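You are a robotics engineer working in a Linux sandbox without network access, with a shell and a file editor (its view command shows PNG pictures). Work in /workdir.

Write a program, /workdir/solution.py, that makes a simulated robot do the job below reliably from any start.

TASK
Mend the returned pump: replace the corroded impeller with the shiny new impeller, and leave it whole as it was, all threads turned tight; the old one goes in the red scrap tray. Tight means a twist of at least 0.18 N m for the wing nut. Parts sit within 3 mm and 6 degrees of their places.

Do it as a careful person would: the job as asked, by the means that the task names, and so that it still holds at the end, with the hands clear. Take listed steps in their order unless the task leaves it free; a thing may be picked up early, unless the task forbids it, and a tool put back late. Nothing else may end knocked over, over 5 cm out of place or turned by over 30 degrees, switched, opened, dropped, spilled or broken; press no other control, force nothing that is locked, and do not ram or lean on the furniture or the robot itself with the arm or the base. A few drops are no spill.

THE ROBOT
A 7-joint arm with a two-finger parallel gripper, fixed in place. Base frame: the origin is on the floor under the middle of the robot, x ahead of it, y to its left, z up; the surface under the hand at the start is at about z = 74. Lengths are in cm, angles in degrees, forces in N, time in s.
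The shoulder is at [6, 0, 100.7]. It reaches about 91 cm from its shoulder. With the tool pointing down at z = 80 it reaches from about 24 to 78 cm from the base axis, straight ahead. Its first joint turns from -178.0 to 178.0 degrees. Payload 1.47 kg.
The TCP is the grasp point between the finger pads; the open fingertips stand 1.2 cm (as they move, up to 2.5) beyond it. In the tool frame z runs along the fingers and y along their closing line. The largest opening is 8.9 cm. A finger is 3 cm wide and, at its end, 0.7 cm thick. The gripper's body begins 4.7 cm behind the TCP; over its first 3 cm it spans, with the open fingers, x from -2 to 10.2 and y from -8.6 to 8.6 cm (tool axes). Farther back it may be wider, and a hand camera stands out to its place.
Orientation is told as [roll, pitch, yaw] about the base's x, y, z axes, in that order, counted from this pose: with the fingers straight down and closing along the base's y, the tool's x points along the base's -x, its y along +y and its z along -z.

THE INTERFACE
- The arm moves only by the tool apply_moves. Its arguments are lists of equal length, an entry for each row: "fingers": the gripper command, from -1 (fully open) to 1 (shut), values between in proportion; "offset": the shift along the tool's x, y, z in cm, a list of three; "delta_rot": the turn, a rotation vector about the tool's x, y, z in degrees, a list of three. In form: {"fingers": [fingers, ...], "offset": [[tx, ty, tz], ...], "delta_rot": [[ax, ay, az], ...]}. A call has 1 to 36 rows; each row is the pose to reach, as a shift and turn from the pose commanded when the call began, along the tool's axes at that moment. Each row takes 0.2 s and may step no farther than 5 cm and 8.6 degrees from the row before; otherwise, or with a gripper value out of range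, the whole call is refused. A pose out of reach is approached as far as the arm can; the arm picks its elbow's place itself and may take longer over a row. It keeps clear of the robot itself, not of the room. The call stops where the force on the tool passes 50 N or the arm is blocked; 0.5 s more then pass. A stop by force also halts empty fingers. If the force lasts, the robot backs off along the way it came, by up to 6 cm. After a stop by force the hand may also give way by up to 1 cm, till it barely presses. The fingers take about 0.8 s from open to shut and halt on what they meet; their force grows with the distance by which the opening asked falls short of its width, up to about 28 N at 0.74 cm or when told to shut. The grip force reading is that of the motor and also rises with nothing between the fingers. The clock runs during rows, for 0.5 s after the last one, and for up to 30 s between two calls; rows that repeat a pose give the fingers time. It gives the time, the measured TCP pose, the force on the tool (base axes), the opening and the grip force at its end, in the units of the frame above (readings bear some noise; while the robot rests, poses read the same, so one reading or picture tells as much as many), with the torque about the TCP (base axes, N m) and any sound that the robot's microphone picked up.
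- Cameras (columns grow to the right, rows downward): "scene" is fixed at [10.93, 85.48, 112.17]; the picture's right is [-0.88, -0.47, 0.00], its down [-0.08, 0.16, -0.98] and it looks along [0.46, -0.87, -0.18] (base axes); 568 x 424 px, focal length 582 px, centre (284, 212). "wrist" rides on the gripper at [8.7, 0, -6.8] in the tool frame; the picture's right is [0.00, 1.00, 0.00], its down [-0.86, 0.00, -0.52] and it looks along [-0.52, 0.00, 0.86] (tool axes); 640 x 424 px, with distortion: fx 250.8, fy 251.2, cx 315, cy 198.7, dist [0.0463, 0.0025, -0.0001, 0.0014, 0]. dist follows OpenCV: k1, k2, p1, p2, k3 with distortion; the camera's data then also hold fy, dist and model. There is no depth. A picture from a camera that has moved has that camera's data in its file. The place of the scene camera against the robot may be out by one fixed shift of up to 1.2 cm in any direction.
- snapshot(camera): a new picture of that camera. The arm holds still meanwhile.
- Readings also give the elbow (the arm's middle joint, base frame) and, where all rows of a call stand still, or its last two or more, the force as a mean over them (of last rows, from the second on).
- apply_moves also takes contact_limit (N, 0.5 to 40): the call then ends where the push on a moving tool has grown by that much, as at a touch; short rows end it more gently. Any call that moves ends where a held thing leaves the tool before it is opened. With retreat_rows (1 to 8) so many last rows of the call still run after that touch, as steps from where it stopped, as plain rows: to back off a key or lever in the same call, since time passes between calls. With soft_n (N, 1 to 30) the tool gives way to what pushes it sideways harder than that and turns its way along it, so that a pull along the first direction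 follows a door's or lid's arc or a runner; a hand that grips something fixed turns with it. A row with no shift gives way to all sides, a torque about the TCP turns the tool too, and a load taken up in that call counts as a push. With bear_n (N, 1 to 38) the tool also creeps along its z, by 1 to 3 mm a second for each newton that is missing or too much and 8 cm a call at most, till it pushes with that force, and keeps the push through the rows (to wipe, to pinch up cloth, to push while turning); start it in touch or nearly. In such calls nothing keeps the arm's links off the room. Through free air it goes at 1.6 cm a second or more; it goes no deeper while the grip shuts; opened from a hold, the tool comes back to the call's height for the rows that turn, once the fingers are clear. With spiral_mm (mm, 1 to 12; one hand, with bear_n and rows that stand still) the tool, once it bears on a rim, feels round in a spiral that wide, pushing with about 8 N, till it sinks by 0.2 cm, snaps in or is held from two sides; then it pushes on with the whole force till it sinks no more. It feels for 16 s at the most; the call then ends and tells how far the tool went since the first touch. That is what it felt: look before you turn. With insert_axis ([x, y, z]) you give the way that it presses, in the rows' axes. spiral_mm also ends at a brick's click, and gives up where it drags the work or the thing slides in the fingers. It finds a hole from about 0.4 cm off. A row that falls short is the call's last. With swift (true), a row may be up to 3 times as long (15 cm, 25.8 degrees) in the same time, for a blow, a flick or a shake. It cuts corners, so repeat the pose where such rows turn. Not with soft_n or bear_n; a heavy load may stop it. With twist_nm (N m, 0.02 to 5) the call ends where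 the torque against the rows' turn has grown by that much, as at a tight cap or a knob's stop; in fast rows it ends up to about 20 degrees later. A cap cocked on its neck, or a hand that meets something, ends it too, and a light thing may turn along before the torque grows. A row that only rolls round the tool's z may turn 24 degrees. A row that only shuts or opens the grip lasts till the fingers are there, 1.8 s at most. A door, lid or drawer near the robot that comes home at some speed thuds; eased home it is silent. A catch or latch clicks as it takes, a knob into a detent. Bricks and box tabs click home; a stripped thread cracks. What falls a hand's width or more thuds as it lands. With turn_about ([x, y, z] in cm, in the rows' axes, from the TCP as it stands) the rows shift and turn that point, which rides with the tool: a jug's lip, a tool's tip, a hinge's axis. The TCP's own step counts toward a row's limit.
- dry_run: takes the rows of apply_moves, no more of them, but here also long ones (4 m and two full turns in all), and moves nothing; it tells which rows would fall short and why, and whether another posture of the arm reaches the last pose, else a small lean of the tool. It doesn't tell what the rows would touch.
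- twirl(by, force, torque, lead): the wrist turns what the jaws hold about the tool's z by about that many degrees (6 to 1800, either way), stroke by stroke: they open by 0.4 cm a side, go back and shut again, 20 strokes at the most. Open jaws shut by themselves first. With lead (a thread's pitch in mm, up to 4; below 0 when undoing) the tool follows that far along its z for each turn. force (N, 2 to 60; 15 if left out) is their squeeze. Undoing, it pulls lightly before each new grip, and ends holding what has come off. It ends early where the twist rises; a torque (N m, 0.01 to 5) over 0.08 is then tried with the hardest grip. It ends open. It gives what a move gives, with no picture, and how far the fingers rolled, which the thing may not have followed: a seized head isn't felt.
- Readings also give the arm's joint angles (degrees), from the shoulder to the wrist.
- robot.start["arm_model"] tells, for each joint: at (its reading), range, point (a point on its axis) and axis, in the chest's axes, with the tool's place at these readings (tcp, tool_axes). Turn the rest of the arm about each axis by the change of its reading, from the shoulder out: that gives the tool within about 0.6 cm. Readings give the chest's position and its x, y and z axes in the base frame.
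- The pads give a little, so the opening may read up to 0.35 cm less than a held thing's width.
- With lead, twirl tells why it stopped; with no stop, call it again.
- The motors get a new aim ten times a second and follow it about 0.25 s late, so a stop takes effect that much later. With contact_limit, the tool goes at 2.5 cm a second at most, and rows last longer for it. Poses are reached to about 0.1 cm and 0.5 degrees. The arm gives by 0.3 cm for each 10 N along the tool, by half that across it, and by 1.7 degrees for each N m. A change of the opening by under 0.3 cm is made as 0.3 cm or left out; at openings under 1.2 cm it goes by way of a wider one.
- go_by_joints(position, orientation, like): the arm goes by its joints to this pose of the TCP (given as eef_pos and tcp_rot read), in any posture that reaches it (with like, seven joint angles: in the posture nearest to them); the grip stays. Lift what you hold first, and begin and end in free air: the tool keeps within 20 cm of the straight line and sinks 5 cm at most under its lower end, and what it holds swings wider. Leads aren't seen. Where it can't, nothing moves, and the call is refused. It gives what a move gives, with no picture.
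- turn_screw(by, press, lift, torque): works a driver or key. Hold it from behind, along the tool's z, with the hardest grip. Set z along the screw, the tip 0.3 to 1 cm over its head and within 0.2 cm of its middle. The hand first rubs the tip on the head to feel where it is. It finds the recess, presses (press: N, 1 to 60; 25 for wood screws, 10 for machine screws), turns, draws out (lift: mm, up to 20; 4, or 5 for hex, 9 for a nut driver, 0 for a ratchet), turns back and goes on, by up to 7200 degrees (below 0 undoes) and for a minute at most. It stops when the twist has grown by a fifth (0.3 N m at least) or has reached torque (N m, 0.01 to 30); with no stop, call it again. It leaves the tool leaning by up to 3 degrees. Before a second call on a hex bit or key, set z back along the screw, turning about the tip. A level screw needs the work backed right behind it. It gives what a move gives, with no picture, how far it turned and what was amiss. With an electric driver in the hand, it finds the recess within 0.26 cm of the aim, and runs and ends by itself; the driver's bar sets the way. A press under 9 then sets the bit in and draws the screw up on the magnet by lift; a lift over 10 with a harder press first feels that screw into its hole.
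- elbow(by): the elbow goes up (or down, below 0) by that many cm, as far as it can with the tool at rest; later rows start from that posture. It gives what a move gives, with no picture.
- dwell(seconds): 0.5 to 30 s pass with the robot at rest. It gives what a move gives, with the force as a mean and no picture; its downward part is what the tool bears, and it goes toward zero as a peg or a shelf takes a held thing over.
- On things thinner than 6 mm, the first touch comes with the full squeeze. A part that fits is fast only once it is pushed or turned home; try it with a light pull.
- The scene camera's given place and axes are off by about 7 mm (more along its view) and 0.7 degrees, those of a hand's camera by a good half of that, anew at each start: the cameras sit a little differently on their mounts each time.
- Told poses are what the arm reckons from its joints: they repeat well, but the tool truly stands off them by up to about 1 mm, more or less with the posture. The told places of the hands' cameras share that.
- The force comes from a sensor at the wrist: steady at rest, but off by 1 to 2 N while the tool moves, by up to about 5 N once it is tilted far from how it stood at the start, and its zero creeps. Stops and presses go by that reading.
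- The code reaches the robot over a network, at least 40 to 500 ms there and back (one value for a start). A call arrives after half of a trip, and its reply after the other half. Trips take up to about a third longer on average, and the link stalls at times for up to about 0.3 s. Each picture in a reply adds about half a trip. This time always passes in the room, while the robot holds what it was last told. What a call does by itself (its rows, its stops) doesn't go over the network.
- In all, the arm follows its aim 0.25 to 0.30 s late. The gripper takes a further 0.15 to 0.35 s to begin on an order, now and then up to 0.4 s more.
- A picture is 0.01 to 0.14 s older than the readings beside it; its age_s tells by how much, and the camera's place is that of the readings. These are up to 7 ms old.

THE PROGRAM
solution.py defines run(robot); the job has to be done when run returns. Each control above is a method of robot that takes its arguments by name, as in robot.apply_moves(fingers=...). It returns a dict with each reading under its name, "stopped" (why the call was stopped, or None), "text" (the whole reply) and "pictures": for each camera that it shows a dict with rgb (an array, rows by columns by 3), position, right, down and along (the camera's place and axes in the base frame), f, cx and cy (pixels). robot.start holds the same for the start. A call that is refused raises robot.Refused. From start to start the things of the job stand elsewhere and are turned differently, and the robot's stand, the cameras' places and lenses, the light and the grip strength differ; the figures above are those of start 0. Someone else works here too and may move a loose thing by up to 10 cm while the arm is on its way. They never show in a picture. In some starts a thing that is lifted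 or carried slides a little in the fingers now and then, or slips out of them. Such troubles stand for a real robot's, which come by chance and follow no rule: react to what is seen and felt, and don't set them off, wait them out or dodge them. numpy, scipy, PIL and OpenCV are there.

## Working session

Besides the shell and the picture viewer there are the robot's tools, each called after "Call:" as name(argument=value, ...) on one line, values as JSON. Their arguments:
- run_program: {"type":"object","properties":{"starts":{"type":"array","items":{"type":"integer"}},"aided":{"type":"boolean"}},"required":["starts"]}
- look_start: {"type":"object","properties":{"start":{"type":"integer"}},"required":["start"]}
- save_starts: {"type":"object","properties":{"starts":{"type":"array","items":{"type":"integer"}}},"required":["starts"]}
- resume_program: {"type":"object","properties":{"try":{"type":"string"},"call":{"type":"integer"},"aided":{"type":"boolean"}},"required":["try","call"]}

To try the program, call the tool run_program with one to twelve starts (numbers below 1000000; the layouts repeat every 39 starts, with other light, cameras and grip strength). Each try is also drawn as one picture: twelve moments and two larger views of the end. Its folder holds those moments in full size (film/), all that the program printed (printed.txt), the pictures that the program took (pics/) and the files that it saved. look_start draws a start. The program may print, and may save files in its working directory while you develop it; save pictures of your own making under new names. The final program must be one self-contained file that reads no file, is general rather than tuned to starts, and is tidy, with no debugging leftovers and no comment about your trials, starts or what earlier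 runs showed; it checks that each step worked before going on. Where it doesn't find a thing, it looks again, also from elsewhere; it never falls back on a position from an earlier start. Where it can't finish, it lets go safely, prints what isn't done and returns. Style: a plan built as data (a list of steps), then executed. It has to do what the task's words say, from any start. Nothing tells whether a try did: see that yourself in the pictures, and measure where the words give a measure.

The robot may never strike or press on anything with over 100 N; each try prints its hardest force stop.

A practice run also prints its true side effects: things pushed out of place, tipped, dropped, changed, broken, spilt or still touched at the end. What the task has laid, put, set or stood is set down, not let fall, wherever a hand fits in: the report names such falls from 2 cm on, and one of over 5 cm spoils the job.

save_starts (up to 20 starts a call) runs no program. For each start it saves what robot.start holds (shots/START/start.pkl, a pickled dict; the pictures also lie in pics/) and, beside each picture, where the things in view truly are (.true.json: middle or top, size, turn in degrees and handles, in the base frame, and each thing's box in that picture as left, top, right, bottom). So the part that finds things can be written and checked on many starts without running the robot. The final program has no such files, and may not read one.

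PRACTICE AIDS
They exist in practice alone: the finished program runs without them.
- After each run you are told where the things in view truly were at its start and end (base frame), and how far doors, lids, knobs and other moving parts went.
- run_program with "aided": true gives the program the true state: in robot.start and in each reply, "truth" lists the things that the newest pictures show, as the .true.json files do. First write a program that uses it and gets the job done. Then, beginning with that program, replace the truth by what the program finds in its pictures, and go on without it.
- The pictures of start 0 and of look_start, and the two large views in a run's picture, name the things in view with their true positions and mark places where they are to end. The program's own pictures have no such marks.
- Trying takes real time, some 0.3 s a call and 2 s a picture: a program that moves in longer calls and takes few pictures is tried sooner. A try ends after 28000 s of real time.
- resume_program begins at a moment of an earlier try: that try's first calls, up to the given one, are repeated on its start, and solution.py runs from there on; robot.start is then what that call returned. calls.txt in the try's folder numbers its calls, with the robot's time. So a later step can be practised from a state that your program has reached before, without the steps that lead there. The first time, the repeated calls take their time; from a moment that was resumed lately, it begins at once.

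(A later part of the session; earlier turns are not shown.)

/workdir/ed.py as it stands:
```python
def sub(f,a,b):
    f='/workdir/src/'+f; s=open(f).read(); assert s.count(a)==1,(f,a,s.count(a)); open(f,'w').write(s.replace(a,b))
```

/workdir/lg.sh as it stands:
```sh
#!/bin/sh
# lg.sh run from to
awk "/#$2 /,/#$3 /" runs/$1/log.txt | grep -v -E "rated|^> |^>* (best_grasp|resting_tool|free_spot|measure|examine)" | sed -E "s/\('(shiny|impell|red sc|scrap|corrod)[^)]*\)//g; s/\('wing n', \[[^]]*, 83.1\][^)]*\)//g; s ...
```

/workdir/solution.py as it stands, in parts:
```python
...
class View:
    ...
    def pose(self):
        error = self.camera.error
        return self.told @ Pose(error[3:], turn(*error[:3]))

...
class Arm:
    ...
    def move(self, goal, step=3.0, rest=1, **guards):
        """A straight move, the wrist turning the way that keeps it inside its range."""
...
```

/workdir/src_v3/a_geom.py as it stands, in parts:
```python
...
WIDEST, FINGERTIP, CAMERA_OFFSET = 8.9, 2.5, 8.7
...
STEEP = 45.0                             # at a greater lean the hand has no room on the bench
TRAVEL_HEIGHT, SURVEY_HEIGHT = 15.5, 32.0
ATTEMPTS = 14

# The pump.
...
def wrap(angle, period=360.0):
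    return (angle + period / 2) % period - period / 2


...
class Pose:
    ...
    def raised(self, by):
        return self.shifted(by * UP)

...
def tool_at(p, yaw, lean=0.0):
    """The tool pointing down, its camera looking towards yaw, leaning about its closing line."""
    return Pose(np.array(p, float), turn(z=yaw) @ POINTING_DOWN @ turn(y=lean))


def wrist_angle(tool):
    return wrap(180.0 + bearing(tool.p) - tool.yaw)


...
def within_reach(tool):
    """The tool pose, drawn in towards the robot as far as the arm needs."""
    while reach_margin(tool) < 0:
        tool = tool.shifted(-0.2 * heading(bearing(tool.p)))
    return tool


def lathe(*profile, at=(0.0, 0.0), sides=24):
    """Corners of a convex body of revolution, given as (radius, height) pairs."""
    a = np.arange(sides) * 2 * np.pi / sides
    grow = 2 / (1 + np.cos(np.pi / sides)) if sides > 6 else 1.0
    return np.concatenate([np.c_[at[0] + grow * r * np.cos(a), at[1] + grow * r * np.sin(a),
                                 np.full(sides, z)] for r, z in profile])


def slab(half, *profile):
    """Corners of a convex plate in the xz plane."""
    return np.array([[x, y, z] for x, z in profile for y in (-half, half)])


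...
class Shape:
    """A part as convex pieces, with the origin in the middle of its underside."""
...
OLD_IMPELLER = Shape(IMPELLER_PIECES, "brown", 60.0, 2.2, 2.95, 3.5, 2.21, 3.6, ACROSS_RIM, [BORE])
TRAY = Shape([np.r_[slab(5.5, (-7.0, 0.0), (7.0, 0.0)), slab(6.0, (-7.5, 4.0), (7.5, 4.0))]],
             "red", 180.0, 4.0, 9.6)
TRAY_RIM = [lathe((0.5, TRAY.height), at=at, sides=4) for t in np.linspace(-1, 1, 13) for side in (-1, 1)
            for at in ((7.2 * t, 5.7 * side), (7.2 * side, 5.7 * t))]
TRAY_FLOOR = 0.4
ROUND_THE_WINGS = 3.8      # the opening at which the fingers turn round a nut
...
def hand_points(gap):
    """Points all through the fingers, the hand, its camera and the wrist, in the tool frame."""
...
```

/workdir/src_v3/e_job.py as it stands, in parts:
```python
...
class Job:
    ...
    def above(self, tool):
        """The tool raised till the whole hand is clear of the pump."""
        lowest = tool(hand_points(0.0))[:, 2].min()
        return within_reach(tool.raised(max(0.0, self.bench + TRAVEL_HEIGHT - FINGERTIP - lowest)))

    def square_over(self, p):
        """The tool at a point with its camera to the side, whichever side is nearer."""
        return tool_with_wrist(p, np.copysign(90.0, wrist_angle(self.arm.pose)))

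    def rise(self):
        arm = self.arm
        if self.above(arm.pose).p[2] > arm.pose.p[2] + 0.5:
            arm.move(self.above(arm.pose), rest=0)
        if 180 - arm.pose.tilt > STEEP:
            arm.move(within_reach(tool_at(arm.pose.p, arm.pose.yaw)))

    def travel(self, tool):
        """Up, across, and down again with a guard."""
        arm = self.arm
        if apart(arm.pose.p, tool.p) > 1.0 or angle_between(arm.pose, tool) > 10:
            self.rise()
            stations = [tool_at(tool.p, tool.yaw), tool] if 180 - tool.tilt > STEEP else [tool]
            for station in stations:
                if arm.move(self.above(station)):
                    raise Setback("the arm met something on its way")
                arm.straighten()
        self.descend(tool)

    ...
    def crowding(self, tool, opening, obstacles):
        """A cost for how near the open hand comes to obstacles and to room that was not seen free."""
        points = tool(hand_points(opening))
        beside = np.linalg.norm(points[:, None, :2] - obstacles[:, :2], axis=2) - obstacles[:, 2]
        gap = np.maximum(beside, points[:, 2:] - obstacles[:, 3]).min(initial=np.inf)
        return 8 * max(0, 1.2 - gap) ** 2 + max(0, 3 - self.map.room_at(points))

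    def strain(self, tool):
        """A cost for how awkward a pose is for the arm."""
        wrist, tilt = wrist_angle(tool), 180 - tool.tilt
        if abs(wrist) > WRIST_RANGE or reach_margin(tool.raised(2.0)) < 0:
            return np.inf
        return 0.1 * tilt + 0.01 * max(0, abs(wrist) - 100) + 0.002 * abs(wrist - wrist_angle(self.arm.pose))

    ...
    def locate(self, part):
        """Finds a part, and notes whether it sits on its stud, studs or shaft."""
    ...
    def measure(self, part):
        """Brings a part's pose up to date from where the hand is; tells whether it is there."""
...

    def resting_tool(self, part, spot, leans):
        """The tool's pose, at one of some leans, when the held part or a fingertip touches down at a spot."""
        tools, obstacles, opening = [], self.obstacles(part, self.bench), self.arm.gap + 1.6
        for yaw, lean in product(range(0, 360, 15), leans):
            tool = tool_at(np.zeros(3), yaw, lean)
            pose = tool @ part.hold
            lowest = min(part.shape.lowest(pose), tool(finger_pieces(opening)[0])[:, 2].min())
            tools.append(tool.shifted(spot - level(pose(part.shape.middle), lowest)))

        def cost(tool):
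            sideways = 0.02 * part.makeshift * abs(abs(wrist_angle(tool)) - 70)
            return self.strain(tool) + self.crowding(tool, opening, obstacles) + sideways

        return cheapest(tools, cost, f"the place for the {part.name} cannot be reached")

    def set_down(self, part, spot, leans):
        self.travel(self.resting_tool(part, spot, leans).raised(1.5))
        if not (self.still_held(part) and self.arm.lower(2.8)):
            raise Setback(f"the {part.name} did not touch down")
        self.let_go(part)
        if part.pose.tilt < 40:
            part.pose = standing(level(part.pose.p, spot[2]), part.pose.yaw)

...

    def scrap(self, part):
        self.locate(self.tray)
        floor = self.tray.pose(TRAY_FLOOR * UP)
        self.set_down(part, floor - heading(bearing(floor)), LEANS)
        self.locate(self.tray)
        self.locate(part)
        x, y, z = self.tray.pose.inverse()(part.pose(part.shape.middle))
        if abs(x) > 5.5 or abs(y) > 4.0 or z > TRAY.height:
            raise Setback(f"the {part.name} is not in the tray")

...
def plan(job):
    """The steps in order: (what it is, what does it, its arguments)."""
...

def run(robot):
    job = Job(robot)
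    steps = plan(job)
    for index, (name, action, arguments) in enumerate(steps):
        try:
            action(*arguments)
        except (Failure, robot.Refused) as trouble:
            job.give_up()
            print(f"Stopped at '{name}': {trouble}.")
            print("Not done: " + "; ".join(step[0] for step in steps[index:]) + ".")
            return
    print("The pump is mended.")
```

```bash
cd /workdir && python3 - <<'E'
from ed import sub
sub('a_geom.py','''TRAY = Shape([np.r_[slab(5.5, (-7.0, 0.0), (7.0, 0.0)), slab(6.0, (-7.5, 4.0), (7.5, 4.0))]],
             "red", 180.0, 4.0, 9.6)
TRAY_RIM = [lathe((0.5, TRAY.height), at=at, sides=4) for t in np.linspace(-1, 1, 13) for side in (-1, 1)
            for at in ((7.2 * t, 5.7 * side), (7.2 * side, 5.7 * t))]
''','''TRAY = Shape([np.r_[slab(6.0, (-7.5, 0.0), (7.5, 0.0)), slab(6.6, *product((-8.1, 8.1), (3.7, 4.0)))]],
             "red", 180.0, 4.0, 10.0)
TRAY_RIM = [lathe((0.5, TRAY.height), at=at, sides=4) for t in np.linspace(-1, 1, 13) for side in (-1, 1)
            for at in ((7.6 * t, 6.1 * side), (7.6 * side, 6.1 * t))]
''')
sub('a_geom.py','''TRAVEL_HEIGHT, SURVEY_HEIGHT = 15.5, 32.0
''','''TRAVEL_HEIGHT, SURVEY_HEIGHT = 15.5, 32.0
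CARRY_HEIGHT = 11.8                      # of the lowest point of a carried part
''')
sub('e_job.py','''        """The tool raised till the whole hand is clear of the pump."""
        lowest = tool(hand_points(0.0))[:, 2].min()
        return within_reach(tool.raised(max(0.0, self.bench + TRAVEL_HEIGHT - FINGERTIP - lowest)))
''','''        """The tool raised till the whole hand, and what it holds, is clear of the pump."""
        lacking = [TRAVEL_HEIGHT - FINGERTIP - tool(hand_points(0.0))[:, 2].min()]
        lacking += [CARRY_HEIGHT - part.shape.lowest(tool @ part.hold) for part in self.parts if part.hold]
        return within_reach(tool.raised(max(0.0, self.bench + max(lacking))))
''')
sub('e_job.py','''        if 180 - arm.pose.tilt > STEEP:
            arm.move(within_reach(tool_at(arm.pose.p, arm.pose.yaw)))
''','''        if leans(arm.pose):
            arm.move(self.above(tool_at(arm.pose.p, arm.pose.yaw)))
''')
sub('e_job.py','''            stations = [tool_at(tool.p, tool.yaw), tool] if 180 - tool.tilt > STEEP else [tool]
            for station in stations:
''','''            for station in [tool_at(tool.p, tool.yaw), tool] if leans(tool) else [tool]:
''')
sub('a_geom.py','''def wrist_angle(tool):
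''','''def leans(tool):
    return tool.tilt < 170.0


def wrist_angle(tool):
''')
sub('e_job.py','''    def resting_tool(self, part, spot, leans):
''','''    def resting_tool(self, part, spot, at_leans):
''')
sub('e_job.py','''product(range(0, 360, 15), leans):
''','''product(range(0, 360, 15), at_leans):
''')
sub('e_job.py','''    def set_down(self, part, spot, leans):
        self.travel(self.resting_tool(part, spot, leans).raised(1.5))
''','''    def set_down(self, part, spot, at_leans):
        self.travel(self.resting_tool(part, spot, at_leans).raised(1.5))
''')
sub('e_job.py','''            return self.strain(tool) + self.crowding(tool, opening, obstacles) + sideways
''','''            tipped = 0.2 * abs(wrap((tool @ part.hold).tilt, 180.0))
            return self.strain(tool) + self.crowding(tool, opening, obstacles) + sideways + tipped
''')
sub('e_job.py','''    def scrap(self, part):
        self.locate(self.tray)
''','''    def scrap(self, part):
        self.travel(self.above(self.square_over(self.tray.pose.p)))
        if not self.measure(self.tray):
            self.locate(self.tray)
''')
sub('e_job.py','''def run(robot):
    job = Job(robot)
    steps = plan(job)
    for index, (name, action, arguments) in enumerate(steps):
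        try:
            action(*arguments)
''','''def execute(job, action, arguments):
    """Does a step, and begins it anew after a setback."""
    for _ in range(2):
        with suppress(Setback):
            return action(*arguments)
        job.rise()
    return action(*arguments)


def run(robot):
    job = Job(robot)
    steps = plan(job)
    for index, (name, action, arguments) in enumerate(steps):
        try:
            execute(job, action, arguments)
''')
E
./build.sh dev; awk 'length>120' solution.py | wc -l; sed -i 's/def leans(tool)/def is_leaning(tool)/; ' src/a_geom.py; sed -i 's/if leans(/if is_leaning(/; s/at_leans/leans/' src/e_job.py; grep -n "leans\|is_leaning" src/*.py; ./build.sh dev
```

```text
1541 solution.py
12
src/a_geom.py:124:def is_leaning(tool):
src/e_job.py:46:        if is_leaning(arm.pose):
src/e_job.py:54:            for station in [tool_at(tool.p, tool.yaw), tool] if is_leaning(tool) else [tool]:
src/e_job.py:318:    def resting_tool(self, part, spot, leans):
src/e_job.py:319:        """The tool's pose, at one of some leans, when the held part or a fingertip touches down at a spot."""
src/e_job.py:321:        for yaw, lean in product(range(0, 360, 15), leans):
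src/e_job.py:334:    def set_down(self, part, spot, leans):
src/e_job.py:335:        self.travel(self.resting_tool(part, spot, leans).raised(1.5))
1541 solution.py
```

Call:
run_program(starts=[39,40,41,42,43,44,45,46,47,48,49,50])

```text
start 39: the program ran to its end; ended at 1410 s after 659 calls; force stops 0; side effects: none; picture: runs/023_start39/film.png
truly, at the start (base frame, cm): shiny new impeller middle [70.1, 5.8, 75.1], turned 61.0 degrees; impeller cover middle [66.1, -5.0, 82.8], turned -90.0 degrees; wing nut middle [69.7, -9.6, 83.1], turned -90.0 degrees; wing nut middle [69.7, -0.4, 83.1], turned -90.0 degrees; wing nut middle [61.7, -5.0, 83.1], turned -90.0 degrees; scrap top [68.0, -29.0, 74.4], turned -87.0 degrees
truly, at the end (base frame, cm): impeller cover middle [66.2, -5.0, 82.8], turned -90.0 degrees; wing nut middle [69.7, -9.6, 83.1], turned 102.0 degrees; wing nut middle [69.7, -0.4, 83.1], turned 110.0 degrees; wing nut middle [61.7, -5.0, 83.1], turned 103.0 degrees; corroded impeller middle [67.0, -28.5, 75.5], turned -146.0 degrees; red scrap tray middle [68.0, -29.0, 76.0], turned -87.0 degrees
The pump is mended.

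start 40: the program ran to its end; ended at 1218 s after 632 calls; force stops 0; side effects: none; picture: runs/023_start40/film.png
truly, at the start (base frame, cm): shiny new impeller middle [76.1, 24.3, 75.1], turned 118.0 degrees; impeller cover middle [61.1, 15.0, 82.8], turned -90.0 degrees; wing nut middle [64.7, 10.4, 83.1], turned -90.0 degrees; wing nut middle [64.7, 19.6, 83.1], turned -90.0 degrees; wing nut middle [56.7, 15.0, 83.1], turned -90.0 degrees; scrap top [63.0, -9.0, 74.4], turned -87.0 degrees
truly, at the end (base frame, cm): impeller cover middle [61.2, 15.1, 82.8], turned -90.0 degrees; wing nut middle [64.6, 10.4, 83.1], turned -73.0 degrees; wing nut middle [64.7, 19.6, 83.1], turned 110.0 degrees; wing nut middle [56.7, 15.0, 83.1], turned -75.0 degrees; corroded impeller middle [62.2, -8.9, 75.5], turned -163.0 degrees; scrap top [63.0, -9.0, 74.4], turned -87.0 degrees; red scrap tray middle [63.0, -9.0, 76.0], turned -87.0 degrees; leaflet middle [86.6, -5.8, 87.3], turned -72.0 degrees
The pump is mended.

start 41: the program ran to its end; ended at 1473 s after 736 calls; force stops 0; side effects: none; picture: runs/023_start41/film.png
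truly, at the start (base frame, cm): shiny new impeller middle [51.5, 9.3, 75.1], turned 71.0 degrees; impeller cover middle [71.2, 10.0, 82.8], turned -90.0 degrees; wing nut middle [74.7, 14.6, 83.1], turned -90.0 degrees; wing nut middle [66.7, 10.0, 83.1], turned -90.0 degrees; scrap top [73.0, -14.0, 74.4], turned -87.0 degrees
truly, at the end (base frame, cm): impeller cover middle [71.2, 10.0, 82.8], turned -90.0 degrees; wing nut middle [74.7, 5.4, 83.1], turned 67.0 degrees; wing nut middle [74.7, 14.6, 83.1], turned -72.0 degrees; wing nut middle [66.7, 10.0, 83.1], turned -74.0 degrees; corroded impeller middle [72.2, -13.9, 75.5], turned -157.0 degrees; red scrap tray middle [73.0, -14.0, 76.0], turned -87.0 degrees; leaflet middle [99.4, -0.3, 87.3], turned -96.0 degrees
The pump is mended.

start 42: the program ran to its end; ended at 1261 s after 698 calls; force stops 0; side effects: none; picture: runs/023_start42/film.png
truly, at the start (base frame, cm): shiny new impeller middle [64.4, 17.4, 75.1], turned -125.0 degrees; impeller cover middle [66.1, 0.0, 82.8], turned -90.0 degrees; wing nut middle [69.6, -4.6, 83.1], turned -90.0 degrees; wing nut middle [69.7, 4.6, 83.1], turned -90.0 degrees; wing nut middle [61.7, 0.0, 83.1], turned -90.0 degrees; scrap top [68.0, -24.0, 74.4], turned -87.0 degrees
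truly, at the end (base frame, cm): impeller cover middle [66.1, -0.1, 82.8], turned -90.0 degrees; wing nut middle [69.6, -4.6, 83.1], turned 100.0 degrees; wing nut middle [69.7, 4.6, 83.1], turned -69.0 degrees; wing nut middle [61.7, 0.0, 83.1], turned 97.0 degrees; corroded impeller middle [67.2, -23.7, 75.5], turned -150.0 degrees; red scrap tray middle [68.0, -24.0, 76.0], turned -87.0 degrees; leaflet middle [89.7, -19.1, 87.3], turned -94.0 degrees
The pump is mended.

start 43: the program ran to its end; ended at 1191 s after 652 calls; force stops 0; side effects: none; picture: runs/023_start43/film.png
truly, at the start (base frame, cm): shiny new impeller middle [42.4, -11.7, 75.1], turned -130.0 degrees; impeller cover middle [61.2, 5.0, 82.8], turned -90.0 degrees; wing nut middle [64.7, 0.4, 83.1], turned -90.0 degrees; wing nut middle [64.7, 9.6, 83.1], turned -90.0 degrees; wing nut middle [56.7, 5.0, 83.1], turned -90.0 degrees; scrap top [63.0, -19.0, 74.4], turned -87.0 degrees
truly, at the end (base frame, cm): impeller cover middle [61.2, 5.0, 82.8], turned -90.0 degrees; wing nut middle [64.7, 0.4, 83.1], turned 105.0 degrees; wing nut middle [64.7, 9.6, 83.1], turned 110.0 degrees; wing nut middle [56.7, 5.0, 83.1], turned 100.0 degrees; corroded impeller middle [62.0, -18.7, 75.5], turned -170.0 degrees; scrap top [63.0, -19.0, 74.4], turned -87.0 degrees; red scrap tray middle [63.0, -19.0, 76.0], turned -87.0 degrees
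The pump is mended.

start 44: the program ran to its end; ended at 1317 s after 669 calls; force stops 0; side effects: none; picture: runs/023_start44/film.png
truly, at the start (base frame, cm): shiny new impeller middle [59.0, 23.7, 75.1], turned 94.0 degrees; impeller cover middle [61.2, 10.0, 82.8], turned -90.0 degrees; wing nut middle [64.7, 5.4, 83.1], turned -90.0 degrees; wing nut middle [64.7, 14.6, 83.1], turned -90.0 degrees; wing nut middle [56.7, 10.0, 83.1], turned -90.0 degrees; scrap top [63.0, -14.0, 74.4], turned -87.0 degrees; red scrap tray middle [63.0, -14.0, 76.0], turned -87.0 degrees
truly, at the end (base frame, cm): impeller cover middle [61.2, 10.0, 82.8], turned -90.0 degrees; wing nut middle [64.7, 5.4, 83.1], turned 106.0 degrees; wing nut middle [64.7, 14.6, 83.1], turned 107.0 degrees; wing nut middle [56.7, 10.0, 83.1], turned -71.0 degrees; corroded impeller middle [62.2, -13.9, 75.5], turned -159.0 degrees; red scrap tray middle [63.0, -14.0, 76.0], turned -87.0 degrees; leaflet middle [89.5, -6.9, 87.3], turned -99.0 degrees
The pump is mended.

start 45: the program ran to its end; ended at 1256 s after 703 calls; force stops 0; side effects: none; picture: runs/023_start45/film.png
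truly, at the start (base frame, cm): shiny new impeller middle [63.9, 15.9, 75.1], turned -43.0 degrees; impeller cover middle [71.1, 0.0, 82.8], turned -90.0 degrees; wing nut middle [74.6, -4.6, 83.1], turned -90.0 degrees; wing nut middle [74.7, 4.6, 83.1], turned -90.0 degrees; wing nut middle [66.7, 0.0, 83.1], turned -90.0 degrees; scrap top [73.0, -24.0, 74.4], turned -87.0 degrees
truly, at the end (base frame, cm): impeller cover middle [71.1, 0.0, 82.8], turned -90.0 degrees; wing nut middle [74.6, -4.6, 83.1], turned -78.0 degrees; wing nut middle [74.7, 4.6, 83.1], turned -72.0 degrees; wing nut middle [66.7, 0.0, 83.1], turned 105.0 degrees; corroded impeller middle [71.8, -23.6, 75.5], turned 150.0 degrees; scrap top [73.0, -24.0, 74.4], turned -87.0 degrees; red scrap tray middle [73.0, -24.0, 76.0], turned -87.0 degrees; leaflet middle [94.9, -22.8, 87.3], turned -86.0 degrees
The pump is mended.

start 46: the program ran to its end; ended at 1429 s after 741 calls; force stops 1, the hardest at 57 N; side effects: none; picture: runs/023_start46/film.png
truly, at the start (base frame, cm): shiny new impeller middle [41.3, 25.9, 75.1], turned 46.0 degrees; impeller cover middle [61.1, 10.0, 82.8], turned -90.0 degrees; wing nut middle [64.7, 5.4, 83.1], turned -90.0 degrees; wing nut middle [64.7, 14.6, 83.1], turned -90.0 degrees; wing nut middle [56.7, 10.0, 83.1], turned -90.0 degrees; scrap top [63.0, -14.0, 74.4], turned -87.0 degrees; red scrap tray middle [63.0, -14.0, 76.0], turned -87.0 degrees
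truly, at the end (base frame, cm): impeller cover middle [61.2, 10.0, 82.8], turned -90.0 degrees; wing nut middle [64.7, 5.4, 83.1], turned 103.0 degrees; wing nut middle [64.6, 14.6, 83.1], turned -73.0 degrees; wing nut middle [56.7, 10.0, 83.1], turned -81.0 degrees; corroded impeller middle [62.0, -13.7, 75.5], turned -159.0 degrees; red scrap tray middle [63.0, -14.0, 76.0], turned -87.0 degrees; leaflet middle [85.4, -2.8, 87.3], turned -91.0 degrees
The pump is mended.

start 47: the program ran to its end; ended at 1347 s after 657 calls; force stops 0; side effects: none; picture: runs/023_start47/film.png
truly, at the start (base frame, cm): shiny new impeller middle [68.1, -29.2, 75.1], turned -134.0 degrees; impeller cover middle [57.4, -36.2, 82.8], turned -135.0 degrees; wing nut middle [56.6, -41.9, 83.1], turned -135.0 degrees; wing nut middle [63.1, -35.4, 83.1], turned -135.0 degrees; wing nut middle [54.2, -33.0, 83.1], turned -135.0 degrees; scrap top [41.7, -54.4, 74.4], turned -132.0 degrees; red scrap tray middle [41.7, -54.4, 76.0], turned -132.0 degrees
truly, at the end (base frame, cm): impeller cover middle [57.5, -36.1, 82.8], turned -135.0 degrees; wing nut middle [56.6, -41.9, 83.1], turned -125.0 degrees; wing nut middle [63.1, -35.4, 83.1], turned -135.0 degrees; wing nut middle [54.2, -33.0, 83.1], turned -145.0 degrees; corroded impeller middle [41.2, -53.9, 75.5], turned 153.0 degrees; red scrap tray middle [41.7, -54.4, 76.0], turned -132.0 degrees; leaflet middle [59.1, -68.3, 87.3], turned -146.0 degrees
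The pump is mended.

start 48: the program ran to its end; ended at 1230 s after 662 calls; force stops 0; side effects: none; picture: runs/023_start48/film.png
truly, at the start (base frame, cm): shiny new impeller middle [72.7, -6.5, 75.1], turned -115.0 degrees; impeller cover middle [61.1, -5.0, 82.8], turned -90.0 degrees; wing nut middle [64.6, -9.6, 83.1], turned -90.0 degrees; wing nut middle [64.6, -0.4, 83.1], turned -90.0 degrees; wing nut middle [56.7, -5.0, 83.1], turned -90.0 degrees; scrap top [63.0, -29.0, 74.4], turned -87.0 degrees; red scrap tray middle [63.0, -29.0, 76.0], turned -87.0 degrees; leaflet middle [88.8, -19.9, 87.3], turned -89.0 degrees
truly, at the end (base frame, cm): impeller cover middle [61.1, -5.1, 82.8], turned -90.0 degrees; wing nut middle [64.6, -9.6, 83.1], turned 106.0 degrees; wing nut middle [64.6, -0.4, 83.1], turned 92.0 degrees; wing nut middle [56.7, -5.0, 83.1], turned 108.0 degrees; corroded impeller middle [62.1, -28.7, 75.5], turned -145.0 degrees; scrap top [63.0, -29.0, 74.4], turned -87.0 degrees; red scrap tray middle [63.0, -29.0, 76.0], turned -87.0 degrees; leaflet middle [88.9, -19.9, 87.3], turned -89.0 degrees
The pump is mended.

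start 49: the program ran to its end; ended at 1307 s after 684 calls; force stops 0; side effects: none; picture: runs/023_start49/film.png
truly, at the start (base frame, cm): shiny new impeller middle [78.8, 13.3, 75.1], turned -67.0 degrees; impeller cover middle [66.2, 5.0, 82.8], turned -90.0 degrees; wing nut middle [69.7, 0.4, 83.1], turned -90.0 degrees; wing nut middle [69.7, 9.6, 83.1], turned -90.0 degrees; wing nut middle [61.7, 5.0, 83.1], turned -90.0 degrees; scrap top [68.0, -19.0, 74.4], turned -87.0 degrees
truly, at the end (base frame, cm): impeller cover middle [66.2, 5.1, 82.8], turned -90.0 degrees; wing nut middle [69.7, 0.4, 83.1], turned 102.0 degrees; wing nut middle [69.7, 9.6, 83.1], turned 114.0 degrees; wing nut middle [61.7, 5.0, 83.1], turned 107.0 degrees; corroded impeller middle [67.1, -18.8, 75.5], turned -155.0 degrees; scrap top [68.0, -19.0, 74.4], turned -87.0 degrees; red scrap tray middle [68.0, -19.0, 76.0], turned -87.0 degrees
The pump is mended.

start 50: the program ran to its end; ended at 1481 s after 709 calls; force stops 1, the hardest at 59 N; side effects: none; picture: runs/023_start50/film.png
truly, at the start (base frame, cm): shiny new impeller middle [66.9, 21.6, 75.1], turned -71.0 degrees; impeller cover middle [61.1, 0.0, 82.8], turned -90.0 degrees; wing nut middle [64.7, -4.6, 83.1], turned -90.0 degrees; wing nut middle [64.7, 4.6, 83.1], turned -90.0 degrees; wing nut middle [56.7, 0.0, 83.1], turned -90.0 degrees; scrap top [63.0, -24.0, 74.4], turned -87.0 degrees
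truly, at the end (base frame, cm): impeller cover middle [61.2, 0.0, 82.8], turned -90.0 degrees; wing nut middle [64.7, -4.6, 83.1], turned 106.0 degrees; wing nut middle [64.7, 4.6, 83.1], turned 104.0 degrees; wing nut middle [56.7, 0.0, 83.1], turned 103.0 degrees; corroded impeller middle [62.1, -23.7, 75.5], turned -86.0 degrees; red scrap tray middle [63.0, -24.0, 76.0], turned -87.0 degrees; leaflet middle [87.7, -8.2, 87.3], turned -104.0 degrees
The pump is mended.
```

```bash
cd /workdir && cp -r src src_v4 && python3 dig.py 023 10 | cut -c1-170
```

```text
023_start39 The pump is mended.
     [carry wing nut 1 . .] #420 spiral
     [carry wing nut 2 . .] #505 spiral
     [carry wing nut 3 . .] #591 spiral
023_start40 The pump is mended.
     [carry wing nut 1 . .] #395 spiral
023_start41 The pump is mended.
     [carry new impeller . .] LEFT #337 t 670.2 [51.59, 9.19, 89.51]
     [carry new impeller . .] #337 !!! offer Setback('a part slipped out of the fingers')
     [carry cover . .] #424 <<< measure False P(51.62,28.7
     [carry cover . .] #424 !! pick_up Setback('the cover is not where it was seen')
     [carry cover . .] #454 spiral
     [carry wing nut 1 . .] LEFT #479 t 979.4 [71.33, 17.83, 89.59] thud
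     [carry wing nut 1 . .] #479 !! screw_on Setback('a part slipped out of the fingers')
     [carry wing nut 1 . .] #503 spiral
     [carry wing nut 2 . .] #585 spiral
023_start42 The pump is mended.
     [carry cover . .] #435 spiral
023_start43 The pump is mended.
     [carry wing nut 1 . .] #414 spiral
     [carry wing nut 2 . .] #495 spiral
     [carry wing nut 3 . .] #586 spiral
023_start44 The pump is mended.
     [carry wing nut 1 . .] #429 spiral
     [carry wing nut 2 . .] #514 spiral
     [carry wing nut 3 . .] #602 spiral
023_start45 The pump is mended.
     [carry new impeller . .] LEFT #350 t 621.1 [63.71, 16.03, 87.75]
     [carry new impeller . .] #350 !!! offer Setback('a part slipped out of the fingers')
     [carry cover . .] #425 spiral
     [carry wing nut 1 . .] #454 spiral
     [carry wing nut 2 . .] #538 spiral
     [carry wing nut 3 . .] LEFT #617 t 1106.3 [60.19, -12.78, 88.65]
     [carry wing nut 3 . .] #617 !! screw_on Setback('a part slipped out of the fingers')
023_start46 The pump is mended.
     [carry wing nut 1 . .] LEFT #113 t 209.9 [64.61, 14.62, 89.49]
     [carry wing nut 1 . .] #113 !!! set_down Setback('a part slipped out of the fingers')
     [carry wing nut 1 . .] #125 ] STOP row 8: the force on the tool passed its limit at  ['stops so far: 1, the hardest at
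     [carry wing nut 1 . .] #127 !!! lift Setback('the wing nut 1 slipped out of the fingers')
     [carry cover . .] #438 spiral
     [carry wing nut 1 . .] LEFT #461 t 907.9 [61.24, 19.87, 89.59] thud
     [carry wing nut 1 . .] #461 !! screw_on Setback('a part slipped out of the fingers')
     [carry wing nut 1 . .] #503 spiral
     [carry wing nut 3 . .] #672 spiral
023_start47 The pump is mended.
     [carry cover . .] #367 <<< measure False P(53.20,-14.
     [carry cover . .] #367 !! pick_up Setback('the cover is not where it was seen')
     [carry cover . .] #391 spiral
     [carry wing nut 1 . .] #421 spiral
023_start48 The pump is mended.
     [carry wing nut 1 . .] #426 spiral
     [carry wing nut 2 . .] #512 spiral
023_start49 The pump is mended.
     [carry new impeller . .] #334   ['out of reach, approached as far as the arm can: row 9 (row 9: the arm is stretched; sh
     [carry new impeller . .] #335  ['out of reach, approached as far as the arm can: row 2 (row 2: the arm is stretched; sho
     [carry new impeller . .] #336  ['out of reach, approached as far as the arm can: row 2 (row 2: the arm is stretched; sho
     [carry new impeller . .] #338  ['out of reach, approached as far as the arm can: row 2 (row 2: the arm is stretched; sho
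     [carry new impeller . .] #339   ['out of reach, approached as far as the arm can: row 2 (row 2: the arm is stretched; sh
     [carry new impeller . .] #340 ]  ['out of reach, approached as far as the arm can: row 2 (row 2: the arm is stretched; s
     [carry new impeller . .] #341 ]  ['out of reach, approached as far as the arm can: row 2 (row 2: the arm is stretched; s
     [carry new impeller . .] #342 ]  ['out of reach, approached as far as the arm can: row 2 (row 2: the arm is stretched; s
     [carry new impeller . .] #343 ]  ['out of reach, approached as far as the arm can: row 3 (row 3: the arm is stretched; s
     [carry new impeller . .] #344 !!! close_on Setback('the fingers missed the new impeller')
023_start50 The pump is mended.
     [carry wing nut 1 . .] LEFT #120 t 245.1 [64.67, 4.56, 88.22]
     [carry wing nut 1 . .] #120 !!! lift Setback('a part slipped out of the fingers')
     [carry wing nut 1 . .] LEFT #131 t 266.5 [63.35, 3.34, 86.21]
     [carry wing nut 1 . .] #131 !! unscrew Setback('a part slipped out of the fingers')
     [carry wing nut 1 . .] #144 -45] STOP row 8: the force on the tool passed its limit at  ['stops so far: 1, the hardest
     [carry wing nut 1 . .] #148 !! unscrew Setback('the fingers missed the wing nut 1')
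     [carry cover . .] #444 spiral
```

```bash
cd /workdir && ./lg.sh 023_start46 108 140 190; echo; ./lg.sh 023_start50 116 165 190
```

```text
 #108 apply 1 [64.68, 14.58, 86.28] [0.0, 0.1, 102.8] F [-0.3, -0.4, 0.0] T 0.01 E 122 gap 0.31 25.2 J [5, 32, 10, 91, -6, 57, 95] 
 #109 apply 9 [64.69, 14.63, 86.33] [0.3, 0.0, -77.3] F [-0.1, 0.0, 2.3] T 0.0 E 120 gap 0.31 25.4 J [-19, 39, 43, 90, -29, 62, -71] 
>>> comes_off
 #110 apply 6 [64.63, 14.61, 86.67] [0.2, 0.0, -77.5] F [-0.2, 0.0, 0.0] T 0.0 E 120 gap 0.31 25.4 J [-19, 39, 43, 89, -29, 62, -71] 
<<< comes_off True
>>> lift wing nut 1
 #111 apply 4 [64.67, 14.59, 88.22] [0.3, 0.0, -77.5] F [0.0, -0.3, -0.1] T -0.01 E 121 gap 0.31 25.5 J [-19, 38, 43, 88, -28, 64, -71] 
>> park wing nut 1
<<< free_spot [63.64 27.62 74.01] P(64.80,14.70,82.21 y89.9 t0.0)
>>> set_down wing nut 1 [63.64 27.62 74.01] [0.00]
<<<< resting_tool P(63.64,27.62,77.51 y-60.0 t0.0) P(64.80,14.70,82.21 y89.9 t0.0)
 #112 apply 1 [64.61, 14.59, 89.46] [0.3, 0.0, -77.5] F [-0.2, -0.3, -0.1] T 0.0 E 121 gap 0.0 16.7 J [-19, 37, 44, 88, -27, 65, -72] 
 #113 apply 6 [64.61, 14.62, 89.49] [0.2, 0.0, -77.5] F [-0.2, -0.3, 0.0] T 0.0 E 121 gap 0.0 23.0 J [-19, 37, 44, 88, -27, 65, -72] STOP row 1: the held thing left the tool; the commande 
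!!! set_down Setback('a part slipped out of the fingers')
!! park Setback('a part slipped out of the fingers')
>> recover wing nut 1
>>> let_go wing nut 1
 #114 apply 1 [64.61, 14.62, 89.49] [0.2, 0.0, -77.5] F [-0.2, -0.2, -0.2] T 0.0 E 121 gap 2.21 0.0 J [-19, 37, 44, 88, -27, 65, -72] 
 #115 apply 3 [64.56, 14.58, 93.53] [0.3, 0.0, -77.5] F [0.0, -0.2, 0.0] T -0.01 E 122 gap 2.21 0.0 J [-19, 34, 45, 84, -25, 70, -73] 
>> locate wing nut 1
 #116 apply 3 [65.32, 12.24, 89.5] [0.0, 0.0, -73.7] F [-0.1, -0.2, -0.1] T 0.0 E 121 gap 2.21 0.0 J [-21, 37, 44, 87, -27, 66, -78] 
 #117 elbow 0 {'by': 15} [65.34, 12.23, 89.54] [0.1, -0.1, -73.7] F [-0.1, 0.1, -0.1] T -0.01 E 123 gap 2.21 0.1 J [-5, 31, 21, 88, -12, 62, -87] ['out of reach, approached as far as the arm
 #118 SNAP p018
 #119 apply 13 [62.23, 13.89, 89.51] [-0.2, 0.1, -164.0] F [0.1, -0.1, 0.2] T -0.01 E 125 gap 2.21 0.0 J [7, 24, 7, 96, -3, 58, 0] 
 #120 SNAP p019
<<<< fit_part [0.88,P(64.79,14.74,82.84 y102.2 t0.0)]
<<< examine True P(64.79,14.74,82.84 y-77.8 t0.0)
>> unscrew wing nut 1
 #121 apply 1 [62.24, 13.9, 89.54] [-0.2, 0.1, -164.0] F [0.0, 0.0, 0.3] T -0.01 E 125 gap 3.8 0.0 J [7, 24, 7, 96, -3, 58, 0] 
 #122 apply 13 [64.84, 14.71, 89.48] [0.0, -0.2, 102.2] F [-0.1, 0.0, 0.2] T 0.0 E 123 gap 3.8 0.0 J [19, 30, -7, 88, 4, 62, 89] 
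 #123 apply 8 {cl: 5} [64.79, 14.7, 86.3] [0.0, -0.2, 102.3] F [-0.2, 0.1, 0.1] T -0.01 E 122 gap 3.8 0.1 J [19, 32, -7, 90, 4, 57, 88] 
>>> close_on wing nut 1 0.33
 #124 apply 1 [64.63, 14.73, 86.31] [0.2, -0.1, 102.3] F [-3.2, -0.8, 1.1] T -0.01 E 122 gap 0.31 25.4 J [19, 32, -7, 90, 4, 58, 89] 
 #125 apply 9 [63.24, 13.69, 86.21] [-1.4, -2.5, -142.4] F [-0.9, 4.0, 2.9] T 0.05 E 123 gap 0.0 22.0 J [3, 31, 12, 91, -7, 60, -19] STOP row 8: the force on the tool passed its limit at ['s
>>> comes_off
 #126 apply 6 [63.16, 13.58, 86.38] [-1.4, -2.6, -142.3] F [-1.3, 2.8, -0.2] T 0.03 E 123 gap 0.0 23.4 J [3, 31, 12, 92, -7, 60, -19] ['stops so far: 1, the hardest at 57 N']
<<< comes_off True
>>> lift wing nut 1
 #127 apply 5 [63.37, 13.4, 87.93] [-1.2, -2.5, -142.4] F [-0.3, -0.3, 0.1] T -0.01 E 123 gap 0.0 22.9 J [3, 30, 12, 90, -7, 62, -20] ['stops so far: 1, the hardest at 57 N']
!!! lift Setback('the wing nut 1 slipped out of the fingers')
!! unscrew Setback('the wing nut 1 slipped out of the fingers')
>> recover wing nut 1
>>> let_go wing nut 1
 #128 apply 1 [63.37, 13.4, 87.92] [-1.2, -2.5, -142.4] F [-0.2, -0.1, 0.0] T -0.01 E 123 gap 2.21 0.0 J [3, 30, 12, 90, -7, 62, -20] ['stops so far: 1, the hardest at 57 N']
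 #129 apply 3 [63.53, 13.45, 91.93] [-1.2, -2.5, -142.4] F [-0.1, 0.1, 0.2] T -0.01 E 124 gap 2.21 0.1 J [3, 28, 12, 86, -6, 68, -20] ['stops so far: 1, the hardest at 57 N']
>> locate wing nut 1
 #130 apply 10 [63.76, 10.66, 89.26] [-0.1, -0.3, -78.0] F [-0.2, 0.3, 0.0] T 0.0 E 124 gap 2.21 0.1 J [-7, 28, 22, 93, -12, 60, -83] ['stops so far: 1, the hardest at 57 N']
 #131 SNAP p020
 #132 apply 24 [62.73, 15.49, 89.26] [0.1, 0.1, 102.1] F [0.1, -0.2, 0.1] T 0.0 E 124 gap 2.21 0.0 J [20, 26, -5, 93, 2, 59, 91] ['stops so far: 1, the hardest at 57 N']
 #133 SNAP p021
<<<< fit_part [0.83,P(64.79,14.71,82.80 y87.2 t0.0)]
<<< examine True P(64.79,14.71,82.80 y-92.8 t0.0)
>> unscrew wing nut 1
 #134 apply 1 [62.73, 15.49, 89.27] [0.1, 0.1, 102.1] F [0.1, -0.1, 0.1] T 0.0 E 124 gap 3.8 0.1 J [20, 26, -5, 93, 2, 59, 91] ['stops so far: 1, the hardest at 57 N']
 #135 apply 3 [64.78, 14.42, 89.31] [0.1, 0.1, 87.3] F [-0.2, -0.1, 0.3] T 0.0 E 123 gap 3.8 0.0 J [20, 30, -8, 88, 4, 61, 103] ['stops so far: 1, the hardest at 57 N']
 #136 apply 8 {cl: 5} [64.81, 14.41, 86.09] [0.1, 0.1, 87.3] F [-0.2, -0.1, 0.2] T 0.0 E 122 gap 3.8 0.1 J [20, 32, -8, 90, 5, 57, 103] ['stops so far: 1, the hardest at 57 N']
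 #137 apply 2 [64.75, 14.72, 86.25] [0.1, 0.1, 87.3] F [-0.1, -0.1, 0.0] T -0.01 E 122 gap 3.8 0.0 J [20, 32, -8, 90, 5, 57, 103] ['stops so far: 1, the hardest at 57 N']
>>> close_on wing nut 1 0.33
 #138 apply 1 [64.67, 14.74, 86.25] [0.2, 0.1, 87.3] F [-2.7, -0.5, 0.7] T -0.01 E 122 gap 0.31 25.9 J [20, 32, -8, 90, 5, 57, 103] ['stops so far: 1, the hardest at 57 N']
 #139 apply 9 [64.74, 14.5, 86.27] [-0.4, -0.2, -77.2] F [-2.4, -2.5, 0.5] T 0.0 E 122 gap 0.31 25.6 J [-6, 34, 25, 89, -16, 59, -78] ['stops so far: 1, the hardest at 57 N']
>>> comes_off
 #140 apply 6 [64.78, 14.7, 86.75] [-0.2, -0.2, -77.1] F [0.1, -0.4, 0.2] T 0.0 E 122 gap 0.31 25.4 J [-5, 34, 25, 89, -16, 60, -78] ['stops so far: 1, the hardest at 57 N']

 #116 apply 1 [64.72, 4.54, 86.23] [0.0, 0.1, 94.0] F [0.3, 0.7, -0.3] T 0.0 E 123 gap 3.8 0.0 J [11, 28, -8, 95, 4, 55, 87] 
 #117 apply 1 [64.66, 4.53, 86.32] [0.1, 0.1, 94.0] F [-0.6, 0.4, 0.1] T -0.02 E 123 gap 0.32 23.4 J [11, 28, -8, 95, 4, 55, 87] 
 #118 apply 9 [64.67, 4.6, 86.31] [-0.1, 0.0, -85.9] F [0.3, 1.1, -0.1] T -0.01 E 123 gap 0.32 23.5 J [-13, 30, 21, 95, -13, 56, -81] 
>>> comes_off
 #119 apply 6 [64.68, 4.59, 86.72] [-0.1, -0.1, -86.1] F [0.2, 0.8, -0.7] T -0.01 E 123 gap 0.32 23.4 J [-13, 30, 21, 95, -12, 57, -81] 
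<<< comes_off True
>>> lift wing nut 1
 #120 apply 4 [64.67, 4.56, 88.22] [-0.1, -0.1, -86.1] F [0.2, 0.5, -0.7] T -0.01 E 124 gap 0.0 21.1 J [-13, 29, 22, 94, -12, 59, -81] STOP row 4: the held thing left the tool; the commande 
!!! lift Setback('a part slipped out of the fingers')
!! unscrew Setback('a part slipped out of the fingers')
>> recover wing nut 1
>>> let_go wing nut 1
 #121 apply 1 [64.67, 4.55, 88.23] [-0.1, -0.1, -86.1] F [0.2, 0.7, -0.7] T -0.01 E 124 gap 2.2 0.0 J [-13, 29, 22, 94, -12, 59, -81] 
 #122 apply 3 [64.66, 4.55, 92.23] [-0.1, -0.1, -86.1] F [0.2, 0.8, -0.6] T -0.01 E 124 gap 2.2 0.0 J [-13, 26, 22, 91, -11, 64, -82] 
>> locate wing nut 1
 #123 apply 3 [65.32, 2.06, 89.5] [-0.1, -0.1, -74.4] F [0.2, 0.9, -0.4] T -0.01 E 123 gap 2.2 0.2 J [-16, 29, 23, 91, -12, 61, -95] 
 #124 SNAP p019
 #125 apply 13 [62.29, 3.88, 89.51] [-0.3, 0.1, -164.4] F [0.4, 0.5, -0.5] T 0.0 E 125 gap 2.2 0.1 J [-4, 22, 9, 100, -4, 57, -9] 
 #126 SNAP p020
<<<< fit_part [0.86,P(64.80,4.69,82.83 y93.4 t0.0)]
<<< examine True P(64.80,4.69,82.83 y-86.6 t0.0)
>> unscrew wing nut 1
 #127 apply 1 [62.3, 3.87, 89.5] [-0.3, 0.1, -164.3] F [0.3, 0.6, -0.6] T -0.01 E 125 gap 3.8 0.1 J [-4, 22, 9, 100, -4, 57, -9] 
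 #128 apply 14 [64.76, 4.69, 89.45] [0.0, -0.2, 93.5] F [0.4, 0.6, -0.4] T -0.01 E 124 gap 3.8 0.0 J [9, 26, -6, 93, 3, 60, 88] 
 #129 apply 8 {cl: 5} [64.78, 4.71, 86.32] [0.0, -0.2, 93.6] F [0.1, 0.8, -0.2] T 0.0 E 123 gap 3.8 0.1 J [9, 28, -5, 95, 3, 55, 88] 
>>> close_on wing nut 1 0.33
 #130 apply 1 [64.67, 4.7, 86.33] [0.2, -0.2, 93.6] F [-2.6, 0.6, 0.3] T 0.01 E 123 gap 0.32 23.2 J [9, 28, -5, 95, 3, 56, 88] 
 #131 apply 9 [63.35, 3.34, 86.21] [-2.6, -0.6, -117.7] F [0.1, 3.1, 5.0] T 0.05 E 123 gap 0.0 20.9 J [-14, 29, 20, 96, -10, 58, -52] STOP row 9: the held thing left the tool; the commande 
!! unscrew Setback('a part slipped out of the fingers')
>> recover wing nut 1
>>> let_go wing nut 1
 #132 apply 1 [63.29, 3.3, 86.17] [-2.4, -0.7, -116.9] F [-2.0, 2.0, 0.2] T 0.03 E 123 gap 2.23 0.0 J [-14, 29, 20, 96, -10, 58, -53] 
 #133 apply 3 [63.42, 3.0, 89.87] [-2.7, -1.1, -116.9] F [0.3, 0.6, -0.7] T -0.01 E 124 gap 2.2 0.1 J [-14, 27, 21, 93, -10, 64, -53] 
>> locate wing nut 1
 #134 apply 6 [63.26, 0.67, 89.15] [-0.2, -0.4, -86.0] F [0.2, 0.8, -0.6] T 0.0 E 125 gap 2.2 0.1 J [-20, 25, 25, 98, -12, 59, -84] 
 #135 elbow 0 {'by': 15} [63.26, 0.68, 89.17] [-0.2, -0.4, -86.1] F [0.1, 0.8, -0.6] T 0.0 E 125 gap 2.2 0.1 J [-20, 25, 25, 98, -12, 59, -84] ['out of reach, approached as far as the arm ca
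 #136 SNAP p021
 #137 apply 24 [62.92, 5.61, 89.05] [0.4, 0.4, 93.9] F [0.2, 0.5, -0.5] T 0.0 E 125 gap 2.2 0.1 J [8, 23, -2, 98, 0, 58, 91] 
 #138 SNAP p022
<<<< fit_part [0.81,P(64.83,4.68,82.77 y95.7 t0.0)]
<<< examine True P(64.83,4.68,82.77 y95.7 t0.0)
>> unscrew wing nut 1
 #139 apply 1 [62.94, 5.61, 89.1] [0.3, 0.5, 94.0] F [0.2, 0.7, -0.5] T -0.01 E 125 gap 3.8 0.1 J [8, 23, -2, 98, 0, 58, 91] 
 #140 apply 2 [64.69, 4.44, 89.16] [0.4, 0.4, 96.7] F [0.0, 0.7, -0.5] T 0.0 E 124 gap 3.8 0.1 J [6, 26, -2, 93, 0, 60, 87] 
 #141 apply 8 {cl: 5} [64.71, 4.38, 85.9] [0.3, 0.5, 96.7] F [0.3, 0.7, -0.4] T 0.0 E 123 gap 3.8 0.1 J [6, 29, -2, 95, 1, 55, 87] 
 #142 apply 2 [64.82, 4.73, 86.31] [-0.1, 0.2, 95.7] F [0.2, 0.5, -0.6] T 0.0 E 123 gap 3.8 0.1 J [6, 28, -2, 95, 1, 55, 88] 
>>> close_on wing nut 1 0.33
 #143 apply 1 [64.69, 4.69, 86.28] [0.4, -0.2, 95.7] F [-4.1, 0.1, 0.8] T -0.02 E 123 gap 0.32 23.5 J [6, 28, -2, 95, 1, 56, 87] 
 #144 apply 8 [63.14, 3.11, 85.81] [-3.0, -1.1, -123.9] F [-1.1, 0.7, 1.5] T -0.05 E 123 gap 0.0 20.7 J [-15, 29, 22, 96, -11, 59, -45] STOP row 8: the force on the tool passed its limit at 
 #145 apply 1 [62.78, 3.29, 85.31] [-3.1, -1.6, -121.2] F [-6.5, 3.1, -2.1] T -0.04 E 123 gap 3.77 0.0 J [-15, 30, 22, 97, -12, 58, -47] ['stops so far: 1, the hardest at 59 N']
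 #146 apply 8 [63.18, 3.07, 85.69] [-3.5, -0.7, 58.4] F [0.3, 0.8, -0.4] T 0.0 E 125 gap 3.8 0.1 J [12, 24, -9, 104, 3, 48, 122] ['stops so far: 1, the hardest at 59 N']
 #147 apply 1 [64.61, 4.53, 85.71] [-3.4, -0.6, 58.5] F [0.5, 0.7, -0.8] T -0.01 E 124 gap 3.8 0.1 J [13, 27, -9, 100, 3, 49, 124] ['stops so far: 1, the hardest at 59 N']
 #148 apply 1 [64.56, 4.64, 85.7] [-3.3, -0.6, 58.6] F [-2.3, 1.7, -0.2] T 0.02 E 124 gap 1.39 25.6 J [13, 27, -9, 100, 3, 49, 124] ['stops so far: 1, the hardest at 59 N']
!! unscrew Setback('the fingers missed the wing nut 1')
>> recover wing nut 1
>>> let_go wing nut 1
 #149 apply 1 [64.62, 4.57, 85.69] [-3.3, -0.6, 58.6] F [-0.1, 0.8, -0.4] T 0.0 E 124 gap 2.81 0.0 J [13, 27, -9, 100, 3, 49, 123] ['stops so far: 1, the hardest at 59 N']
 #150 apply 3 [64.4, 4.67, 89.69] [-3.3, -0.6, 58.6] F [0.0, 0.8, -0.4] T 0.0 E 125 gap 2.81 0.0 J [13, 23, -9, 98, 3, 55, 124] ['stops so far: 1, the hardest at 59 N']
>> locate wing nut 1
 #151 apply 19 [62.29, 3.83, 89.36] [0.5, -0.1, -162.5] F [0.0, 0.6, -0.4] T 0.0 E 125 gap 2.81 0.0 J [-7, 22, 12, 100, -6, 57, -9] ['stops so far: 1, the hardest at 59 N']
 #152 SNAP p023
 #153 apply 13 [65.38, 2.19, 89.38] [-0.2, -0.7, -72.5] F [-0.2, 0.7, -0.5] T 0.0 E 123 gap 2.81 0.0 J [-18, 29, 25, 91, -14, 61, -96] ['stops so far: 1, the hardest at 59 N']
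 #154 elbow 0 {'by': 15} [65.39, 2.21, 89.37] [-0.2, -0.7, -72.5] F [0.1, 0.8, -0.2] T 0.0 E 124 gap 2.81 0.0 J [-2, 27, 5, 91, -3, 60, -102] ['out of reach, approached as far as the arm can
 #155 SNAP p024
<<<< fit_part [0.85,P(64.80,4.70,82.79 y76.5 t0.0)]
<<< examine True P(64.80,4.70,82.79 y76.5 t0.0)
>> unscrew wing nut 1
 #156 apply 1 [65.4, 2.21, 89.36] [-0.2, -0.7, -72.5] F [0.1, 0.7, -0.3] T 0.01 E 124 gap 3.8 0.0 J [-2, 27, 5, 91, -3, 60, -102] ['stops so far: 1, the hardest at 59 N']
 #157 apply 28 [64.73, 4.76, 89.34] [-0.2, 0.6, 79.0] F [-0.1, 0.4, -0.7] T 0.0 E 123 gap 3.8 0.0 J [28, 29, -28, 93, 15, 61, 96] ['stops so far: 1, the hardest at 59 N']
 #158 elbow 0 {'by': 15} [64.72, 4.75, 89.34] [-0.2, 0.6, 79.1] F [0.2, 0.7, -0.6] T 0.0 E 124 gap 3.8 0.1 J [14, 26, -11, 93, 5, 59, 102] ['out of reach, approached as far as the arm can: r
 #159 apply 8 {cl: 5} [64.73, 4.72, 86.14] [-0.2, 0.6, 79.1] F [0.1, 0.6, -0.5] T 0.0 E 123 gap 3.8 0.0 J [13, 29, -10, 95, 5, 55, 102] ['stops so far: 1, the hardest at 59 N']
 #160 apply 2 [64.81, 4.65, 86.27] [0.2, 0.2, 76.4] F [0.1, 0.7, -0.6] T 0.01 E 123 gap 3.8 0.1 J [13, 29, -11, 95, 6, 56, 104] ['stops so far: 1, the hardest at 59 N']
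>>> close_on wing nut 1 0.33
 #161 apply 1 [64.71, 4.71, 86.25] [0.3, 0.3, 76.4] F [-2.7, 0.8, -0.1] T -0.01 E 123 gap 0.32 23.6 J [13, 29, -11, 95, 6, 56, 104] ['stops so far: 1, the hardest at 59 N']
 #162 apply 9 [64.75, 4.53, 86.3] [-0.3, -0.3, -86.2] F [-3.8, -1.4, 1.1] T 0.0 E 123 gap 0.32 23.7 J [-13, 30, 21, 95, -13, 57, -81] ['stops so far: 1, the hardest at 59 N']
>>> comes_off
 #163 apply 6 [64.83, 4.71, 86.75] [0.0, -0.2, -86.1] F [0.1, 0.5, -0.6] T 0.0 E 123 gap 0.32 23.5 J [-13, 30, 21, 94, -13, 57, -81] ['stops so far: 1, the hardest at 59 N']
<<< comes_off True
>>> lift wing nut 1
 #164 apply 4 [64.81, 4.68, 88.28] [0.0, -0.2, -86.1] F [0.1, 0.6, -0.8] T 0.0 E 123 gap 0.32 23.4 J [-13, 29, 22, 93, -12, 59, -81] ['stops so far: 1, the hardest at 59 N']
>> park wing nut 1
<<< free_spot [58.66 17.1 73.99] P(64.80,4.70,82.79 y76.5 t0.0)
>>> set_down wing nut 1 [58.66 17.1 73.99] [0.00]
<<<< resting_tool P(58.66,17.10,77.49 y-75.0 t0.0) P(64.80,4.70,82.79 y76.5 t0.0)
 #165 apply 1 [64.75, 4.67, 89.47] [-0.1, -0.2, -86.1] F [-0.2, 0.6, -0.7] T 0.0 E 124 gap 0.32 23.5 J [-13, 28, 22, 93, -12, 61, -81] ['stops so far: 1, the hardest at 59 N']
```

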